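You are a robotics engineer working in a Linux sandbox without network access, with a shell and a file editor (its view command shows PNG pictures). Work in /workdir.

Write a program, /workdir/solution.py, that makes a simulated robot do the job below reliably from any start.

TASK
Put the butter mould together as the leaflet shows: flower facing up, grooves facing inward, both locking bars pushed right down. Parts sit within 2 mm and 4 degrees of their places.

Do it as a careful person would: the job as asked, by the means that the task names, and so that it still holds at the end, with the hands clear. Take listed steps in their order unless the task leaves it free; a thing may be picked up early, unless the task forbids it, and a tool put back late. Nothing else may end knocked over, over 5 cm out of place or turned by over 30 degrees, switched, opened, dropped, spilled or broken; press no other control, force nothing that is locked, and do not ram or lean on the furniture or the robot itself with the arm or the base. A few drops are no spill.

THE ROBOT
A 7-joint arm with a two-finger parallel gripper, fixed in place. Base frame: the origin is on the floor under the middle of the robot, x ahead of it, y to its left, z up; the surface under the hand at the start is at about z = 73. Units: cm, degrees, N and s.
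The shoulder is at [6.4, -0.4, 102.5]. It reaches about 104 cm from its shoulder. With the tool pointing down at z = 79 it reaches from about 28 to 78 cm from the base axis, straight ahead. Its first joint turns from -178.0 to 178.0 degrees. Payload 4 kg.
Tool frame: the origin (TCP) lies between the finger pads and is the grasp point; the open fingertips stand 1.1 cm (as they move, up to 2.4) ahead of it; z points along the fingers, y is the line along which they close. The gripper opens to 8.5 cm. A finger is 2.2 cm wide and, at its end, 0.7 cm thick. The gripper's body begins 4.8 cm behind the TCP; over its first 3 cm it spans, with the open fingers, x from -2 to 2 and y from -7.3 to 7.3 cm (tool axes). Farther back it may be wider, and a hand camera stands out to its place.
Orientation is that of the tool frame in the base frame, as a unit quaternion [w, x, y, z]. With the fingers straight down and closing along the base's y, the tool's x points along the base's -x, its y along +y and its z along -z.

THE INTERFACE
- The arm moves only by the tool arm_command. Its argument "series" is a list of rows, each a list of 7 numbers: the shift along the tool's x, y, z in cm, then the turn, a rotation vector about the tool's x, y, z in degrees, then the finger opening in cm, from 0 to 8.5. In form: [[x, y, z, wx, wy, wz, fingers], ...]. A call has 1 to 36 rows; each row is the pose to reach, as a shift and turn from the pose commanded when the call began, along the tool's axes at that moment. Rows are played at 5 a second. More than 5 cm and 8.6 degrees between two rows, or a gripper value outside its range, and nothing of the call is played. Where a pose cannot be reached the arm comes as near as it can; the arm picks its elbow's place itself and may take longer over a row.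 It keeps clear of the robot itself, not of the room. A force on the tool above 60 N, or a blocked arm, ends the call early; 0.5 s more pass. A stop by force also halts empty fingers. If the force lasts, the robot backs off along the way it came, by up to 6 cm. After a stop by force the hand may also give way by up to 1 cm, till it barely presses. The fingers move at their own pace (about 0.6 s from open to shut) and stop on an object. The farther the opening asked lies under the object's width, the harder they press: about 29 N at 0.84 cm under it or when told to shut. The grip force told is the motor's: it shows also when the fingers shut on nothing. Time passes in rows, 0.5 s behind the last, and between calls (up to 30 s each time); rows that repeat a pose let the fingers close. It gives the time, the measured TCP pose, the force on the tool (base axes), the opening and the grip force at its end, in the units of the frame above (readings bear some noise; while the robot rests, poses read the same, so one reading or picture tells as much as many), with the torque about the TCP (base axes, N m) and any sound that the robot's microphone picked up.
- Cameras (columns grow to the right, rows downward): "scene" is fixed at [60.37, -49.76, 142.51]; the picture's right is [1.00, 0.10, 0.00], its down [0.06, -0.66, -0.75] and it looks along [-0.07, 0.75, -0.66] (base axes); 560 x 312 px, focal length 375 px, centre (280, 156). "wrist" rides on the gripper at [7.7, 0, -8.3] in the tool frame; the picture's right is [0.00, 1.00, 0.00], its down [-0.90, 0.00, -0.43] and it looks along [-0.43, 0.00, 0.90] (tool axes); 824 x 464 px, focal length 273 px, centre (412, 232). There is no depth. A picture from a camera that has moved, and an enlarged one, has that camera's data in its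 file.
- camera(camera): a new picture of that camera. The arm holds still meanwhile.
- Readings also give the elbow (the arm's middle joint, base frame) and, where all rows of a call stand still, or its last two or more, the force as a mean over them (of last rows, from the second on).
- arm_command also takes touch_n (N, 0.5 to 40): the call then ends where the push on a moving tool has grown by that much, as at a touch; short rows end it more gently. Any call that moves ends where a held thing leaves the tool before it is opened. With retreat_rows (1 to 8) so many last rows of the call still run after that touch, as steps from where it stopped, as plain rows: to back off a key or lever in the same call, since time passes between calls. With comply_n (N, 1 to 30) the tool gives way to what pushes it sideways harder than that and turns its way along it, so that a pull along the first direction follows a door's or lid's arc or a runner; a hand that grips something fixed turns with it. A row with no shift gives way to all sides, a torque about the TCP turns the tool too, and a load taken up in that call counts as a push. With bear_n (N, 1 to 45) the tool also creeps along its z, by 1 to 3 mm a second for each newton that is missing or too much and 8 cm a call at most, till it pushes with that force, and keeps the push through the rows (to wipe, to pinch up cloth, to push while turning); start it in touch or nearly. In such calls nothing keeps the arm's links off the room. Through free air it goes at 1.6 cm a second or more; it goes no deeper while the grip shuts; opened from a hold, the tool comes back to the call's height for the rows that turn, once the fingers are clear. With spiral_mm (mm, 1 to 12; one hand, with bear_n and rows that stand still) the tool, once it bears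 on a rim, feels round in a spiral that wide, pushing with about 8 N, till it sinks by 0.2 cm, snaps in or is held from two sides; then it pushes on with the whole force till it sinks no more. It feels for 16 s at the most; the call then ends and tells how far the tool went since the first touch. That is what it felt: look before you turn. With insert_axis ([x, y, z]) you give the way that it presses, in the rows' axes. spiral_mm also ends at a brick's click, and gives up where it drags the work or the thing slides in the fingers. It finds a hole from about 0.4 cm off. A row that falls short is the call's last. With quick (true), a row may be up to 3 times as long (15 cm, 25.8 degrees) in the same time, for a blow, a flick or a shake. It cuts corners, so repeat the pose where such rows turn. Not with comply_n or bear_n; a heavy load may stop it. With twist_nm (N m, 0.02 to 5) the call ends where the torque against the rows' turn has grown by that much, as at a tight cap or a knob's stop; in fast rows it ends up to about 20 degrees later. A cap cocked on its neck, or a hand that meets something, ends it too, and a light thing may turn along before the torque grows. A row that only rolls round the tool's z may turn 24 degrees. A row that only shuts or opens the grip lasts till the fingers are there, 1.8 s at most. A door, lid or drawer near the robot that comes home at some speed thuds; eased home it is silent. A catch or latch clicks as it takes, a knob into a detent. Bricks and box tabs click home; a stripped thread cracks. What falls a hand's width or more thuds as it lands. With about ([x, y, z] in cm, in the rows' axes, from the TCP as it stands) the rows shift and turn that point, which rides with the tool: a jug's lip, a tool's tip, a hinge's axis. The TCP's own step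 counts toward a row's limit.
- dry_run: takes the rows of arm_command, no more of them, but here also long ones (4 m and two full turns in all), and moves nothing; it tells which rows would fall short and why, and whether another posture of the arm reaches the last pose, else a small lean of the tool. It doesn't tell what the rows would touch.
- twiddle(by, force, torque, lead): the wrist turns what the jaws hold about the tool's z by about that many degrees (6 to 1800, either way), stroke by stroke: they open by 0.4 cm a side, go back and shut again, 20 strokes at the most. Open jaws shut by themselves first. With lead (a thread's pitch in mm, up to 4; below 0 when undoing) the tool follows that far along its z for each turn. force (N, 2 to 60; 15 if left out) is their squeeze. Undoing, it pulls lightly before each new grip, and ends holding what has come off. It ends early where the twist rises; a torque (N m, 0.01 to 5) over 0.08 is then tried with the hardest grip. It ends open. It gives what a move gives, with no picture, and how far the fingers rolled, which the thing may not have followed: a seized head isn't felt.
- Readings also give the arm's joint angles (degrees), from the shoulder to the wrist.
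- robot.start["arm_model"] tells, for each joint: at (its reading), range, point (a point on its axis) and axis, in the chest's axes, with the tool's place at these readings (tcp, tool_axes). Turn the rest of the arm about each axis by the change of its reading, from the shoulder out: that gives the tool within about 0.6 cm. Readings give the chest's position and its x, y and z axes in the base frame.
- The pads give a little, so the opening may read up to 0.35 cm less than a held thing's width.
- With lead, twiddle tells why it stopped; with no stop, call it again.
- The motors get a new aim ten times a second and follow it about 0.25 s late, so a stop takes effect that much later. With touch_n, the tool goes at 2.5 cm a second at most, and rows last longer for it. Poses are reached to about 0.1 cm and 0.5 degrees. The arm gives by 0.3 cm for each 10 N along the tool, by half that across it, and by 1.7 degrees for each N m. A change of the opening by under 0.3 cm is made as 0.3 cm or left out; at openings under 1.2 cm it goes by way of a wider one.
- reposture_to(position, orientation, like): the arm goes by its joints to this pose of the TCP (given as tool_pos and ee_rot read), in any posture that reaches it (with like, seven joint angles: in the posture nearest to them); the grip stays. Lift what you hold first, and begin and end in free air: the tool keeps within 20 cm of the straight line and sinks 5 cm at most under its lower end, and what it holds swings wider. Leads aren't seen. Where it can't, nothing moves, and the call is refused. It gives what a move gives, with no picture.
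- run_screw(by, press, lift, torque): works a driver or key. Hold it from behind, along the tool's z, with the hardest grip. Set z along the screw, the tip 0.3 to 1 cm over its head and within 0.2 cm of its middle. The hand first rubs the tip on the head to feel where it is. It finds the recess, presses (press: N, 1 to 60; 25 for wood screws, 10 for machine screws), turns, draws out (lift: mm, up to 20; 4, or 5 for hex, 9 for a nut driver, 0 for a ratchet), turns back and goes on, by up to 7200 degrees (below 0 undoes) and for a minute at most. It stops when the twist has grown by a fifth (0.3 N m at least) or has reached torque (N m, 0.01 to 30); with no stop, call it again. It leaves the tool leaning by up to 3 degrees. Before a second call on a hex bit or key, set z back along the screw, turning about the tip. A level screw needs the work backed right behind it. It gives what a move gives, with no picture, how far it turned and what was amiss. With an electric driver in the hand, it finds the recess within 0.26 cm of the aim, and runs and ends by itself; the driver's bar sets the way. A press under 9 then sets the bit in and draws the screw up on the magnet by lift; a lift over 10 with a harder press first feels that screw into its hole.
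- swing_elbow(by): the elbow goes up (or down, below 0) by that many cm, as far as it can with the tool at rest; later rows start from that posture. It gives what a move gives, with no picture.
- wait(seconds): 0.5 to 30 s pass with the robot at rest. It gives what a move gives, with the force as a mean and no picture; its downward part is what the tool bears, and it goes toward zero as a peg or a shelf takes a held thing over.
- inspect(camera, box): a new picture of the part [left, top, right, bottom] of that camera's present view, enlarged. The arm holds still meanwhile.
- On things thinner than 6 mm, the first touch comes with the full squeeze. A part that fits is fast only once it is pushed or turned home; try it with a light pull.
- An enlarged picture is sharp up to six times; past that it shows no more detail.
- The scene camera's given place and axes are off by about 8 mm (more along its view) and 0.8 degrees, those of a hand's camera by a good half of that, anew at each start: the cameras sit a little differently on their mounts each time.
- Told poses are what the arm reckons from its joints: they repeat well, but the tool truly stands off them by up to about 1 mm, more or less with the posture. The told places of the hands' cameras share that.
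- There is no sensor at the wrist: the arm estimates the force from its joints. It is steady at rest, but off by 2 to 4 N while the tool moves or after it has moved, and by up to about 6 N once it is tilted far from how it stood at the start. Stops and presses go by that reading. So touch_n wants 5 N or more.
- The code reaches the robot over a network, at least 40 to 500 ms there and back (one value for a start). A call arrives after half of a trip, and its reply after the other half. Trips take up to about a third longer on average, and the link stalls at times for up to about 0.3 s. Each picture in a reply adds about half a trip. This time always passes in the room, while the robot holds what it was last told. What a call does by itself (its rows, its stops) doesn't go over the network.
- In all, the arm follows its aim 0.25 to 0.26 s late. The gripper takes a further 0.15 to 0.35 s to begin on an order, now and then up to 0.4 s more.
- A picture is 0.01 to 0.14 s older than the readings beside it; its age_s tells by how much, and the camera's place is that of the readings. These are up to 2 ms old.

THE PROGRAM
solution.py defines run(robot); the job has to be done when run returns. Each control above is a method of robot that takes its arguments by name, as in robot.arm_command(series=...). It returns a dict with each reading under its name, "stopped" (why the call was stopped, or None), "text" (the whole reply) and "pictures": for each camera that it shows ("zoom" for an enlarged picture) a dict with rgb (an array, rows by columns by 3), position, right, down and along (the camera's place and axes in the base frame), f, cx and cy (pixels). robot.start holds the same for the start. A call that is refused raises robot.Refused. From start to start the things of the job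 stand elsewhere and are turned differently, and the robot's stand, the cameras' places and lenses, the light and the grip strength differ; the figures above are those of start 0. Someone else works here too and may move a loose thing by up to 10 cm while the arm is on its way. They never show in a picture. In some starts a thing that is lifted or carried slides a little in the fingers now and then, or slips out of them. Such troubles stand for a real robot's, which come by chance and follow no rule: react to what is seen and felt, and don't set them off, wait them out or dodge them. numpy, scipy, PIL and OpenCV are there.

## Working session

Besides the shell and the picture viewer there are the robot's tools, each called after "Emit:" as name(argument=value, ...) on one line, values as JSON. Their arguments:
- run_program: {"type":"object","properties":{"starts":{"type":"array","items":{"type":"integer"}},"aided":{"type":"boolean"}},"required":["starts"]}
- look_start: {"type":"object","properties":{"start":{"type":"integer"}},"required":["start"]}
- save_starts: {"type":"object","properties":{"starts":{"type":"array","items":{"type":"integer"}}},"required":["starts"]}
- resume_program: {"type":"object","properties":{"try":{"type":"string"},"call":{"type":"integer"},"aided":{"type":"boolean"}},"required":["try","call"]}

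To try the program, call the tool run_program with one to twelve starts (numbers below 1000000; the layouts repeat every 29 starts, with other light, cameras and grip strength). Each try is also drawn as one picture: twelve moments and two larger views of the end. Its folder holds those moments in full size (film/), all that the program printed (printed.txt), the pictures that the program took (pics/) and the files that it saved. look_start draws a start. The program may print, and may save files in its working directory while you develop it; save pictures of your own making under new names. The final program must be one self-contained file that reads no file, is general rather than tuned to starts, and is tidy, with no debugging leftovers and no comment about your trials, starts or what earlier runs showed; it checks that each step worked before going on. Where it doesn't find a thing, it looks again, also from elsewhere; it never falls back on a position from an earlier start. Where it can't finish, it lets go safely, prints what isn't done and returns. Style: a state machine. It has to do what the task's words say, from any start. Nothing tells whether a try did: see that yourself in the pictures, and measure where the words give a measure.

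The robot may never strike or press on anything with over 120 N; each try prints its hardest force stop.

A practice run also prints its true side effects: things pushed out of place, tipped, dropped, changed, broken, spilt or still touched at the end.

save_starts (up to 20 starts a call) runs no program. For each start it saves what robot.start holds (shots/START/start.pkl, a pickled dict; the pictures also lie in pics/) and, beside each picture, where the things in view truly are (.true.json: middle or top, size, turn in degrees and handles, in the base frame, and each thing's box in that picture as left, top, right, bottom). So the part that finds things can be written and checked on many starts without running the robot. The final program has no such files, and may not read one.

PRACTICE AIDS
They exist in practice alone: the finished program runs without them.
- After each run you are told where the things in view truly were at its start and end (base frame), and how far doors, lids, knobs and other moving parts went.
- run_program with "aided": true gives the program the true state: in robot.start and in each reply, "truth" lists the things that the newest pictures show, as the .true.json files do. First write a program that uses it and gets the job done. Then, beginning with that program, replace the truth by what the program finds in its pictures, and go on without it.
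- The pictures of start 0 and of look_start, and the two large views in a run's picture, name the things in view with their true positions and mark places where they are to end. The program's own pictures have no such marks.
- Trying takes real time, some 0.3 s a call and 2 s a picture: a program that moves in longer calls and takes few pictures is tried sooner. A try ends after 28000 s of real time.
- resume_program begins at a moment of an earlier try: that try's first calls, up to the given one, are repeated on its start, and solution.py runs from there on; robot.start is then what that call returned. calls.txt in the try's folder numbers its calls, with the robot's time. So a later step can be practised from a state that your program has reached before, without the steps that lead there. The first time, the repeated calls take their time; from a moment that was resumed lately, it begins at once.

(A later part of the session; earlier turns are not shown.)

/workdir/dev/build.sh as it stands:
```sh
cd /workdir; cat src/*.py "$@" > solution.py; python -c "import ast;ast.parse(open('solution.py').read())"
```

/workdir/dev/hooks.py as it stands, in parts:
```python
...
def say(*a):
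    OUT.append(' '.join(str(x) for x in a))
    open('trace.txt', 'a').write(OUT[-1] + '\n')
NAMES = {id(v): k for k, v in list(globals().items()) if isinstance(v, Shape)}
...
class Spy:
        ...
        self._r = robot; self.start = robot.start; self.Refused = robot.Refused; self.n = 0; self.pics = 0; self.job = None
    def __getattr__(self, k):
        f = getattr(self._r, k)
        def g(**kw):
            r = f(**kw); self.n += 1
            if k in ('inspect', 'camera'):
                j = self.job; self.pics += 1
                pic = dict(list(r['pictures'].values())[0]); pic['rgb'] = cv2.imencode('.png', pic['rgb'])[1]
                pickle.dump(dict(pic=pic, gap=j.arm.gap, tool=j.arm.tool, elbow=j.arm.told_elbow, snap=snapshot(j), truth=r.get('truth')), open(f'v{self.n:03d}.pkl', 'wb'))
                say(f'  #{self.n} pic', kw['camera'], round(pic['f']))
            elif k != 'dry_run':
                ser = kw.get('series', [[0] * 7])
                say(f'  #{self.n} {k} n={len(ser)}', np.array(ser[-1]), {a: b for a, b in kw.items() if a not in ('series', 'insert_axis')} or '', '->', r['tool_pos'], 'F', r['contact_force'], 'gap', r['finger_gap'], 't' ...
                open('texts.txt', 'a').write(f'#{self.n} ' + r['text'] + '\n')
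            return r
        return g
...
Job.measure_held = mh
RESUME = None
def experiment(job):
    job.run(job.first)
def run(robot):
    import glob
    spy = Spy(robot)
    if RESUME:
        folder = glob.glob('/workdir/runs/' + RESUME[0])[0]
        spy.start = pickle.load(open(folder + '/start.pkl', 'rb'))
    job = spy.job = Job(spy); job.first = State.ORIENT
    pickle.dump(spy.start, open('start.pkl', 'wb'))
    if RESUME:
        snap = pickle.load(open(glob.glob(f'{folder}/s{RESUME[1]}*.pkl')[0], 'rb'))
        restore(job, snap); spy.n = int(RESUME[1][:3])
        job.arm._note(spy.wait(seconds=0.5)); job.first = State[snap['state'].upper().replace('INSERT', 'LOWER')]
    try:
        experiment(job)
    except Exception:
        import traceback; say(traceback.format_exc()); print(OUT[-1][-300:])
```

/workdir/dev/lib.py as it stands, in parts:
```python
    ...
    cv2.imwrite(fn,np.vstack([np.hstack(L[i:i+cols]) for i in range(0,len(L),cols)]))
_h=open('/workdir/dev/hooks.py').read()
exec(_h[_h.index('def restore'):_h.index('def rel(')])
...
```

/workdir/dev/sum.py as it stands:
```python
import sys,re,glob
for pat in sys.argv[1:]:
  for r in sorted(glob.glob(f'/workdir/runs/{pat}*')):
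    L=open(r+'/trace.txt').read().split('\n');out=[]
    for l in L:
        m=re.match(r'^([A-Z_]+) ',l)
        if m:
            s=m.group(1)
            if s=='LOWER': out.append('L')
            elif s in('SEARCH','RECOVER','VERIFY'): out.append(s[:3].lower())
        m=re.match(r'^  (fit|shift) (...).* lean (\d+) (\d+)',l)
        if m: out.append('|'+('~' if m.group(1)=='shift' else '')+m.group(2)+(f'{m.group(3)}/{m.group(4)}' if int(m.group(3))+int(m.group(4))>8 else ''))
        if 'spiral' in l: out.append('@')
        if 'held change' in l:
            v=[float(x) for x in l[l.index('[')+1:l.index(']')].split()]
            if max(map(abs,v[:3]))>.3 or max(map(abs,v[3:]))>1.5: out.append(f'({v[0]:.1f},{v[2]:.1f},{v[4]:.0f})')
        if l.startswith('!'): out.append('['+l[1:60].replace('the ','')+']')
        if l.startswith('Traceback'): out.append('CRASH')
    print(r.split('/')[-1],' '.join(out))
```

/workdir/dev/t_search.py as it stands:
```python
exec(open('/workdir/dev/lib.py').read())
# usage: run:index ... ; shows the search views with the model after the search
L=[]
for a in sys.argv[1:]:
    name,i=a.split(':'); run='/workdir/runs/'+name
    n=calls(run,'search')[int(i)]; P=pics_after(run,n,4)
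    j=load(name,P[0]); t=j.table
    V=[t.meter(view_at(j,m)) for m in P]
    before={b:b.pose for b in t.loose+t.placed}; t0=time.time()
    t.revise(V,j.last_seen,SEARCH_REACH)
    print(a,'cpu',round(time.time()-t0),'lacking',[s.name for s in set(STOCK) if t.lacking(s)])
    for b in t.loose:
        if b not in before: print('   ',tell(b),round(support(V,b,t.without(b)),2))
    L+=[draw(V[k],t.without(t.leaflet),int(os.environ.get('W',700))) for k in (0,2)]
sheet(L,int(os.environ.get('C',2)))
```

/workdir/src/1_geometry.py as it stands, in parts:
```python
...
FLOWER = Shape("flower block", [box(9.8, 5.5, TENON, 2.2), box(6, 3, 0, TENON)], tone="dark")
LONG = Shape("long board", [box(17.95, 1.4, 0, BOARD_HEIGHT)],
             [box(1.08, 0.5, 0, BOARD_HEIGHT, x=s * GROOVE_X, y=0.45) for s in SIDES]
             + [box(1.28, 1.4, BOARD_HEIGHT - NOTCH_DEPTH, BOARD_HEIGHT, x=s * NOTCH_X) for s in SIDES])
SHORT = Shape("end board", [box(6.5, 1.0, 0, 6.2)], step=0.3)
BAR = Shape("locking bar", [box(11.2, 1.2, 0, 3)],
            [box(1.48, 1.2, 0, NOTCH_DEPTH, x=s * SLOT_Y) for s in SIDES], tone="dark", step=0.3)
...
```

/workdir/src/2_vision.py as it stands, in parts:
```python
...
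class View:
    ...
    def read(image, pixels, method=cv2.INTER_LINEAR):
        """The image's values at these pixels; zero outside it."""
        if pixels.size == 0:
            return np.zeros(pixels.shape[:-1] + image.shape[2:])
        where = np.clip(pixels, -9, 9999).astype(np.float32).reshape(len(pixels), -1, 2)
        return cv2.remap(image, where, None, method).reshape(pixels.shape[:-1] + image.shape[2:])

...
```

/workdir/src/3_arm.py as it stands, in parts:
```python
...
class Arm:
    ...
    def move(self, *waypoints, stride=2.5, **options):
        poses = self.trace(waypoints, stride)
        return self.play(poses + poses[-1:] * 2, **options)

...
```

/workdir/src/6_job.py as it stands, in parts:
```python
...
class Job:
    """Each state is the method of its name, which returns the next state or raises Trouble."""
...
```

```bash
cd /workdir; cat > dev/x_drop.py <<'E'

_grasp = Job.grasp
def grasp_(self):
    spy = self.robot; shape = self.move.part.shape
    if not hasattr(spy, 'rng'): spy.rng = np.random.default_rng(int(spy.start['pictures']['scene']['rgb'].sum()) + SEED); spy.count = {}
    k = (shape, len(self.table.placed)); first = k not in spy.count; spy.count[k] = 1
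    spy.left = int(spy.rng.integers(3, 32)) if first and self.move.into_mould and spy.rng.random() < CHANCE[NAMES[id(shape)]] else None
    return _grasp(self)
Job.grasp = grasp_
def arm_command(self, **kw):
    real = Spy.__getattr__(self, 'arm_command'); arm = self.job.arm
    left = self.__dict__.get('left')
    if left is None or not arm.holding or kw.get('touch_n') == 6: 
        if kw.get('touch_n') == 6: self.left = None
        return real(**kw)
    S = kw['series']
    if left >= len(S) - 2:
        self.left = max(left - (len(S) - 2), 0); return real(**kw)
    self.left = None; wide = min(arm.gap + 1.0, 8.5)
    tail = (S + S[-1:] * 2)[left:left + 3]
    real(series=(S[:left] + [r[:6] + [wide] for r in tail + tail[-1:] * 2])[:36])
    r = dict(real(series=[[0] * 6 + [arm.opening]] * 5)); say('!FORCED at row', left, 'of', len(S))
    r['stopped'] = None if r['finger_gap'] > arm.opening + 0.3 and False else 'the held thing left the tool; the commanded pose is now the measured one'
    return r
Spy.arm_command = arm_command
E
cat > dev/cfg.py <<'E'
SEED = 1; CHANCE = dict(FLOWER=0.6, LONG=0.45, SHORT=0.5, BAR=0.5)
E
sed -i "s/^def run(robot):/def run(robot):/" dev/hooks.py
python - <<'E'
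p='/workdir/dev/hooks.py'; s=open(p).read()
s=s.replace("    def __getattr__(self, k):\n","    def __getattr__(self, k):\n        if k in ('rng', 'left'): raise AttributeError(k)\n")
s=s.replace("RESUME = None","def print(*a):\n    if 'Not done' in str(a[0]) or 'together' in str(a[0]) or 'Error' in str(a[0]) or 'not seen at' in str(a[0]): __import__('builtins').print(*a)\nRESUME = None")
open(p,'w').write(s)
E
dev/build.sh dev/hooks.py dev/x_drop.py dev/cfg.py
```

```text
(no output)
```

Emit:
run_program(starts=[2,14,16,19,23,26], aided=true)

```text
start 2: the program ran to its end; ended at 699 s after 286 calls; force stops 0; side effects: none; picture: runs/018_start2/film.png
truly, at the start (base frame, cm): carved flower block middle [69.7, -4.1, 74.1], turned -39.0 degrees; long grooved board middle [36.9, 42.0, 77.4], turned -153.0 degrees; short end board middle [65.3, 13.2, 76.9], turned -53.0 degrees; dark locking bar middle [44.8, 21.6, 74.5], turned 147.0 degrees; long grooved board middle [39.6, 36.6, 77.4], turned 27.0 degrees; short end board middle [68.9, 8.4, 76.9], turned -53.0 degrees; dark locking bar middle [54.6, 10.4, 74.5], turned -93.0 degrees; slotted side rest middle [38.3, 39.3, 74.2], turned -63.0 degrees; slotted end rest middle [67.1, 10.8, 74.2], turned -53.0 degrees; leaflet middle [67.9, 44.6, 86.3], turned -38.0 degrees
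truly, at the end (base frame, cm): carved flower block middle [57.6, 28.0, 75.7], turned -45.0 degrees; long grooved board middle [60.1, 30.4, 77.8], turned 135.0 degrees; short end board middle [53.8, 31.8, 78.3], turned -45.0 degrees; dark locking bar middle [62.9, 22.7, 80.9], turned 135.0 degrees; long grooved board middle [55.2, 25.5, 77.8], turned -45.0 degrees; short end board middle [61.5, 24.1, 78.3], turned 135.0 degrees; dark locking bar middle [56.1, 16.7, 73.6], turned 61.0 degrees; slotted end rest middle [67.1, 10.8, 74.2], turned -53.0 degrees; leaflet middle [67.9, 44.6, 86.3], turned -38.0 degrees; slotted side rest middle [38.4, 39.1, 74.2], turned -64.0 degrees
Not done: locking bar

start 14: the program ran to its end; ended at 392 s after 176 calls; force stops 0; side effects: none; picture: runs/018_start14/film.png
truly, at the start (base frame, cm): carved flower block middle [46.8, 34.5, 74.1], turned -42.0 degrees; long grooved board middle [31.2, 58.5, 77.4], turned -150.0 degrees; short end board middle [63.1, 24.1, 76.9], turned -47.0 degrees; dark locking bar middle [39.5, 42.2, 74.5], turned -7.0 degrees; long grooved board middle [34.2, 53.3, 77.4], turned 30.0 degrees; short end board middle [67.2, 19.7, 76.9], turned -47.0 degrees; dark locking bar middle [54.0, 27.9, 74.5], turned 118.0 degrees; slotted side rest middle [32.7, 55.9, 74.2], turned -60.0 degrees
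truly, at the end (base frame, cm): carved flower block middle [54.1, 45.6, 75.7], turned -45.0 degrees; long grooved board middle [56.6, 48.1, 77.8], turned 135.0 degrees; short end board middle [50.2, 49.5, 78.3], turned -45.0 degrees; dark locking bar middle [48.9, 50.9, 80.9], turned -45.0 degrees; long grooved board middle [51.6, 43.2, 77.8], turned -45.0 degrees; short end board middle [58.0, 41.8, 78.3], turned -45.0 degrees; dark locking bar middle [53.4, 34.6, 74.6], turned -111.0 degrees; leaflet middle [70.4, 57.1, 86.3], turned -43.0 degrees; slotted side rest middle [32.6, 55.9, 74.2], turned -60.0 degrees
Not done: locking bar

start 16: the program ran to its end; ended at 2319 s after 889 calls; force stops 0; side effects: none; picture: runs/018_start16/film.png
truly, at the start (base frame, cm): carved flower block middle [62.9, 16.2, 74.1], turned 103.0 degrees; long grooved board middle [36.3, 49.2, 77.4], turned -155.0 degrees; short end board middle [73.3, 23.4, 76.9], turned -50.0 degrees; dark locking bar middle [45.2, 29.0, 74.5], turned 107.0 degrees; long grooved board middle [38.8, 43.7, 77.4], turned 25.0 degrees; short end board middle [77.2, 18.9, 76.9], turned -50.0 degrees; dark locking bar middle [53.8, 24.0, 74.5], turned 83.0 degrees; slotted side rest middle [37.6, 46.4, 74.2], turned -65.0 degrees
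truly, at the end (base frame, cm): carved flower block middle [57.6, 35.0, 75.7], turned -45.0 degrees; long grooved board middle [60.1, 37.5, 77.8], turned 135.0 degrees; short end board middle [53.8, 38.9, 78.3], turned -46.0 degrees; dark locking bar middle [45.2, 29.0, 74.5], turned 107.0 degrees; long grooved board middle [55.1, 32.6, 77.8], turned -45.0 degrees; short end board middle [72.5, 7.4, 76.1], turned -89.0 degrees; dark locking bar middle [53.8, 24.0, 74.5], turned 83.0 degrees; slotted end rest middle [75.3, 21.1, 74.2], turned -50.0 degrees; gold cone disc middle [80.5, -5.5, 76.0], turned -45.0 degrees; silver cone disc middle [86.6, 0.7, 76.0], turned -45.0 degrees; silver cone disc middle [86.6, -11.7, 76.0], turned -45.0 degrees; pegged draining board middle [92.8, -5.5, 75.0], turned -45.0 degrees; leaflet middle [70.6, 49.4, 86.3], turned -45.0 degrees
Not done: end board, end board, locking bar, locking bar

start 19: the program ran to its end; ended at 365 s after 154 calls; force stops 0; side effects: none; picture: runs/018_start19/film.png
truly, at the start (base frame, cm): carved flower block middle [50.1, 16.3, 74.1], turned -47.0 degrees; long grooved board middle [28.9, 54.7, 77.4], turned -126.0 degrees; short end board middle [56.9, 25.2, 76.9], turned -66.0 degrees; dark locking bar middle [31.8, 34.5, 74.5], turned 92.0 degrees; long grooved board middle [33.7, 51.1, 77.4], turned 54.0 degrees; short end board middle [59.3, 19.7, 76.9], turned -66.0 degrees; dark locking bar middle [41.7, 26.2, 74.5], turned 87.0 degrees; slotted side rest middle [31.3, 52.9, 74.2], turned -36.0 degrees
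truly, at the end (base frame, cm): carved flower block middle [47.0, 38.5, 75.7], turned -45.0 degrees; long grooved board middle [49.5, 41.0, 77.8], turned 135.0 degrees; short end board middle [43.2, 42.4, 78.3], turned -45.0 degrees; dark locking bar middle [52.2, 33.3, 80.9], turned 135.0 degrees; long grooved board middle [44.6, 36.0, 77.8], turned -45.0 degrees; short end board middle [50.9, 34.7, 78.3], turned -45.0 degrees; dark locking bar middle [41.8, 43.7, 80.9], turned 135.0 degrees; leaflet middle [58.8, 56.5, 86.3], turned -43.0 degrees; slotted end rest middle [58.1, 22.4, 74.2], turned -66.0 degrees; slotted side rest middle [31.3, 52.9, 74.2], turned -36.0 degrees
The butter mould is put together.

start 23: the program ran to its end; ended at 578 s after 246 calls; force stops 0; side effects: none; picture: runs/018_start23/film.png
truly, at the start (base frame, cm): carved flower block middle [66.3, 2.8, 74.1], turned -18.0 degrees; long grooved board middle [35.9, 48.4, 77.4], turned -154.0 degrees; short end board middle [67.9, 19.1, 76.9], turned -59.0 degrees; dark locking bar middle [41.0, 32.9, 74.5], turned -17.0 degrees; long grooved board middle [38.6, 43.0, 77.4], turned 26.0 degrees; short end board middle [71.1, 14.0, 76.9], turned -59.0 degrees; dark locking bar middle [48.3, 22.5, 74.5], turned -112.0 degrees; gold cone disc middle [76.9, -9.0, 76.0], turned -45.0 degrees; silver cone disc middle [83.1, -15.2, 76.0], turned -45.0 degrees; silver cone disc middle [83.1, -2.9, 76.0], turned -45.0 degrees
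truly, at the end (base frame, cm): carved flower block middle [54.1, 31.5, 75.7], turned -45.0 degrees; long grooved board middle [56.5, 34.0, 77.8], turned 135.0 degrees; short end board middle [50.2, 35.4, 78.3], turned -45.0 degrees; dark locking bar middle [59.3, 26.3, 80.9], turned -45.0 degrees; long grooved board middle [51.6, 29.0, 77.8], turned -45.0 degrees; short end board middle [58.0, 27.7, 78.3], turned 135.0 degrees; dark locking bar middle [60.5, 12.5, 78.6], turned -150.0 degrees; slotted end rest middle [69.5, 16.6, 74.2], turned -59.0 degrees; leaflet middle [72.4, 44.5, 86.3], turned -45.0 degrees; silver cone disc middle [83.1, -2.9, 76.0], turned -45.0 degrees; gold cone disc middle [76.9, -9.0, 76.0], turned -45.0 degrees; gold cone disc middle [89.2, 3.3, 76.0], turned -45.0 degrees
Not done: locking bar

start 26: the program ran to its end; ended at 623 s after 275 calls; force stops 0; side effects: none; picture: runs/018_start26/film.png
truly, at the start (base frame, cm): carved flower block middle [65.3, -4.4, 74.1], turned -27.0 degrees; long grooved board middle [40.1, 37.8, 77.4], turned -134.0 degrees; short end board middle [68.8, 13.4, 76.9], turned -77.0 degrees; dark locking bar middle [43.5, 17.8, 74.5], turned 151.0 degrees; long grooved board middle [44.4, 33.6, 77.4], turned 46.0 degrees; short end board middle [70.1, 7.5, 76.9], turned -77.0 degrees; dark locking bar middle [53.7, 8.2, 74.5], turned -110.0 degrees; slotted side rest middle [42.2, 35.7, 74.2], turned -44.0 degrees; leaflet middle [68.5, 39.0, 86.3], turned -47.0 degrees
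truly, at the end (base frame, cm): carved flower block middle [54.1, 24.4, 75.7], turned -45.0 degrees; long grooved board middle [56.6, 26.9, 77.8], turned 135.0 degrees; short end board middle [50.3, 28.3, 78.3], turned -45.0 degrees; dark locking bar middle [59.3, 19.2, 80.9], turned 135.0 degrees; long grooved board middle [51.6, 21.9, 77.8], turned -45.0 degrees; short end board middle [58.0, 20.5, 78.3], turned -45.0 degrees; dark locking bar middle [48.9, 29.6, 80.9], turned -45.0 degrees; leaflet middle [68.5, 39.0, 86.3], turned -47.0 degrees; slotted side rest middle [42.2, 35.7, 74.2], turned -44.0 degrees; slotted end rest middle [69.6, 10.2, 74.2], turned -79.0 degrees
The butter mould is put together.
```

```bash
cd /workdir; sed -i "s/        if l.startswith('!'): out.append('\['+l\[1:60\].replace('the ','')+'\]')/        if l.startswith('!') and not (out and out[-1][:4]=='[FOR' and 'slipped' in l): out.append('['+('FORCED' if 'FORCED' in l else l[1:60].replace('the ',''))+']')/" dev/sum.py; python dev/sum.py 018
```

```text
018_start14 |flo [FORCED] rec sea |flo L |lon (0.0,-0.6,-0) L |lon L |end (0.1,-1.3,-0) L |end L |loc [FORCED] rec sea |loc L [there is no way to take locking bar] rec sea [there is no way to take locking bar] rec sea [there is no way to take locking bar] rec sea [there is no way to take locking bar]
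018_start16 |flo L |lon [FORCED] rec sea |lon L |lon [FORCED] rec sea |lon40/0 |lon40/0 (-0.8,0.6,-0) L |~lon60/30 [long board is not where it was] rec sea |end [FORCED] rec sea |end8/8 L @ L @ L @ L @ L @ [end board does not go down] rec L sea |end L @ L @ L @ L @ L @ [end board does not go down] rec L sea |end L @ L @ L @ L @ L @ [end board does not go down] rec (-0.2,-0.0,2) L sea |end L @ L @ L @ L @ L @ [end board does not go down] rec L sea |end L @ L @ L @ L @ L @ [end board does not go down] rec L sea |end L @ L @ L @ L @ L @ [end board does not go down] rec L sea |end L @ L @ L @ L @ L @ [end board does not go down] rec L sea |end L @ L @ L @ L @ L @ [end board does not go down] rec L sea |end L @ L @ L @ L @ L @ [end board does not go down] rec L sea |end L @ L @ L @ L @ L @ [end board does not go down] rec L sea
018_start19 |flo L |lon [FORCED] (0.0,-1.5,0) L |lon L |end L |end L |loc L |loc L ver
018_start2 |flo [FORCED] rec sea |lon [FORCED] rec sea |lon L |lon L |end L |end [FORCED] rec sea |~end9/30 [end board is not where it was] rec sea [there is no way to take end board] rec sea [there is no way to take end board] rec sea |~end17/15 (-0.5,0.0,0) L sea |end58/32 L |loc [FORCED] rec sea |loc L |~loc45/45 [fingers met something on their way to locking bar] rec sea |~loc60/30 [arm stopped on its way: fell short] rec sea |~loc45/45 [fingers met something on their way to locking bar] rec sea |~loc60/30 [arm stopped on its way: fell short] rec
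018_start23 |flo [FORCED] rec sea |flo L |lon L |lon [FORCED] (0.0,-1.5,-0) L |end L |end [FORCED] rec sea |~end29/60 L sea |end L |loc L |loc [FORCED] rec sea |~loc45/45 L sea [there is no way to take locking bar] rec sea [there is no way to take locking bar] rec sea [there is no way to take locking bar] rec
018_start26 |flo L |lon L |lon [FORCED] rec sea |lon |lon [long board is not seen in fingers] rec (0.2,-0.1,-1) L sea |lon36/0 [long board is not where it was] rec sea |~lon61/30 (-0.4,0.1,-0) L sea |lon L |lon58/32 L |end L |end [FORCED] rec sea |end (0.0,-0.5,1) L |loc [FORCED] rec sea |loc L ver
```

```bash
cd /workdir; for s in 14 23 2; do echo == $s; grep -h '^  found\|^  shift\|^!' runs/018_start$s/trace.txt | tail -n +10 | grep -v 'slipped' | uniq | sed 's/  */ /g' | cut -c1-150 | head -30; done; W=520 C=4 python dev/t_search.py 018_start14:2 018_start23:4 018_start2:2 018_start2:8 018_start16:3 018_start26:1
```

```text
== 14
!FORCED at row 4 of 7
 found flower block [46.39 33.98 74.22] yaw -48 up [-0. -0.01 1. ] sup 1.0
!FORCED at row 4 of 15
 found locking bar [53.45 34.45 74.64] yaw -21 up [ 0. 0.37 -0.93] sup 0.97
!there is no way to take the locking bar
== 23
!FORCED at row 12 of 18
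 found flower block [54.65 29.79 76.3 ] yaw 136 up [-0. 0. 1.] sup 0.94
!FORCED at row 3 of 8
!FORCED at row 8 of 12
 found end board [63.91 9.54 73.45] yaw 178 up [-0.01 -1. 0.01] sup 1.0
 shift end board lean 29 60 w 6.5 open 8.5 goal [ 33. -9. -0.01 -0.08 -0.02 -74.89] rolls -86 -52
!FORCED at row 3 of 7
 found locking bar [48.6 23.08 73.51] yaw -23 up [-0. -1. 0.03] sup 0.99
 shift locking bar lean 45 45 w 3.0 open 4.2 goal [ 16.55 -8.61 5.6 11.63 89.47 -11.75] rolls 101 29
 found locking bar [65.17 43.05 76.35] yaw -56 up [-0.33 0.93 0.18] sup 1.0
!there is no way to take the locking bar
== 2
!FORCED at row 1 of 5
 found flower block [57.64 27.91 75.75] yaw 135 up [-0.01 -0.02 1. ] sup 0.94
!FORCED at row 3 of 7
 found long board [39.64 36.49 77.28] yaw 26 up [ 0. -0. 1.] sup 0.95
 found rest [38.34 39.17 74.21] yaw 26 up [-0. 0.03 1. ] sup 0.78
!FORCED at row 7 of 11
 found end board [61.59 25.75 79.89] yaw 134 up [0.14 0.56 0.82] sup 0.83
 shift end board lean 9 30 w 6.5 open 8.5 goal [ 33. -9. -0.04 0.04 0.11 105.11] rolls 22 -36
!the end board is not where it was
 found end board [71.2 34.24 78.13] yaw -130 up [-0.77 0.63 0.02] sup 1.0
!there is no way to take the end board
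 found end board [70.99 33.99 78.38] yaw -129 up [-0.85 0.52 0.01] sup 1.0
!there is no way to take the end board
 found end board [61.57 25.78 79.97] yaw 36 up [ 0.85 -0.53 0.07] sup 0.91
 shift end board lean 17 15 w 6.2 open 8.2 goal [ 33. 2.21 3.2 -11.74 -89.37 -11.64] rolls 18 26
!FORCED at row 3 of 13
 found locking bar [56.11 16.7 73.61] yaw -26 up [ 0. -1. 0.04] sup 0.99
 shift locking bar lean 45 45 w 3.0 open 4.2 goal [ 29.62 7.45 5.55 57.95 75.8 -58.11] rolls 110 -52
!the fingers met something on their way to the locking bar
 shift locking bar lean 60 30 w 3.0 open 5.0 goal [ 29.62 7.45 5.55 57.95 75.8 -58.11] rolls -79 133
!the arm stopped on its way: fell short
 shift locking bar lean 45 45 w 3.0 open 4.2 goal [ 29.62 7.45 5.55 57.95 75.8 -58.11] rolls 110 -52
!the fingers met something on their way to the locking bar
 shift locking bar lean 60 30 w 3.0 open 5.0 goal [ 29.62 7.45 5.55 57.95 75.8 -58.11] rolls -79 133
!the arm stopped on its way: fell short
018_start14:2 cpu 1 lacking []
018_start23:4 cpu 5 lacking []
    locking bar [65.17 43.05 76.35] yaw -56 up [-0.33  0.93  0.18] 1.0
018_start2:2 cpu 4 lacking ['end board']
018_start2:8 cpu 1 lacking []
018_start16:3 cpu 4 lacking []
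    end board [73.03 36.6  81.46] yaw -50 up [ 0.12 -0.47  0.88] 0.68
018_start26:1 cpu 0 lacking []
```

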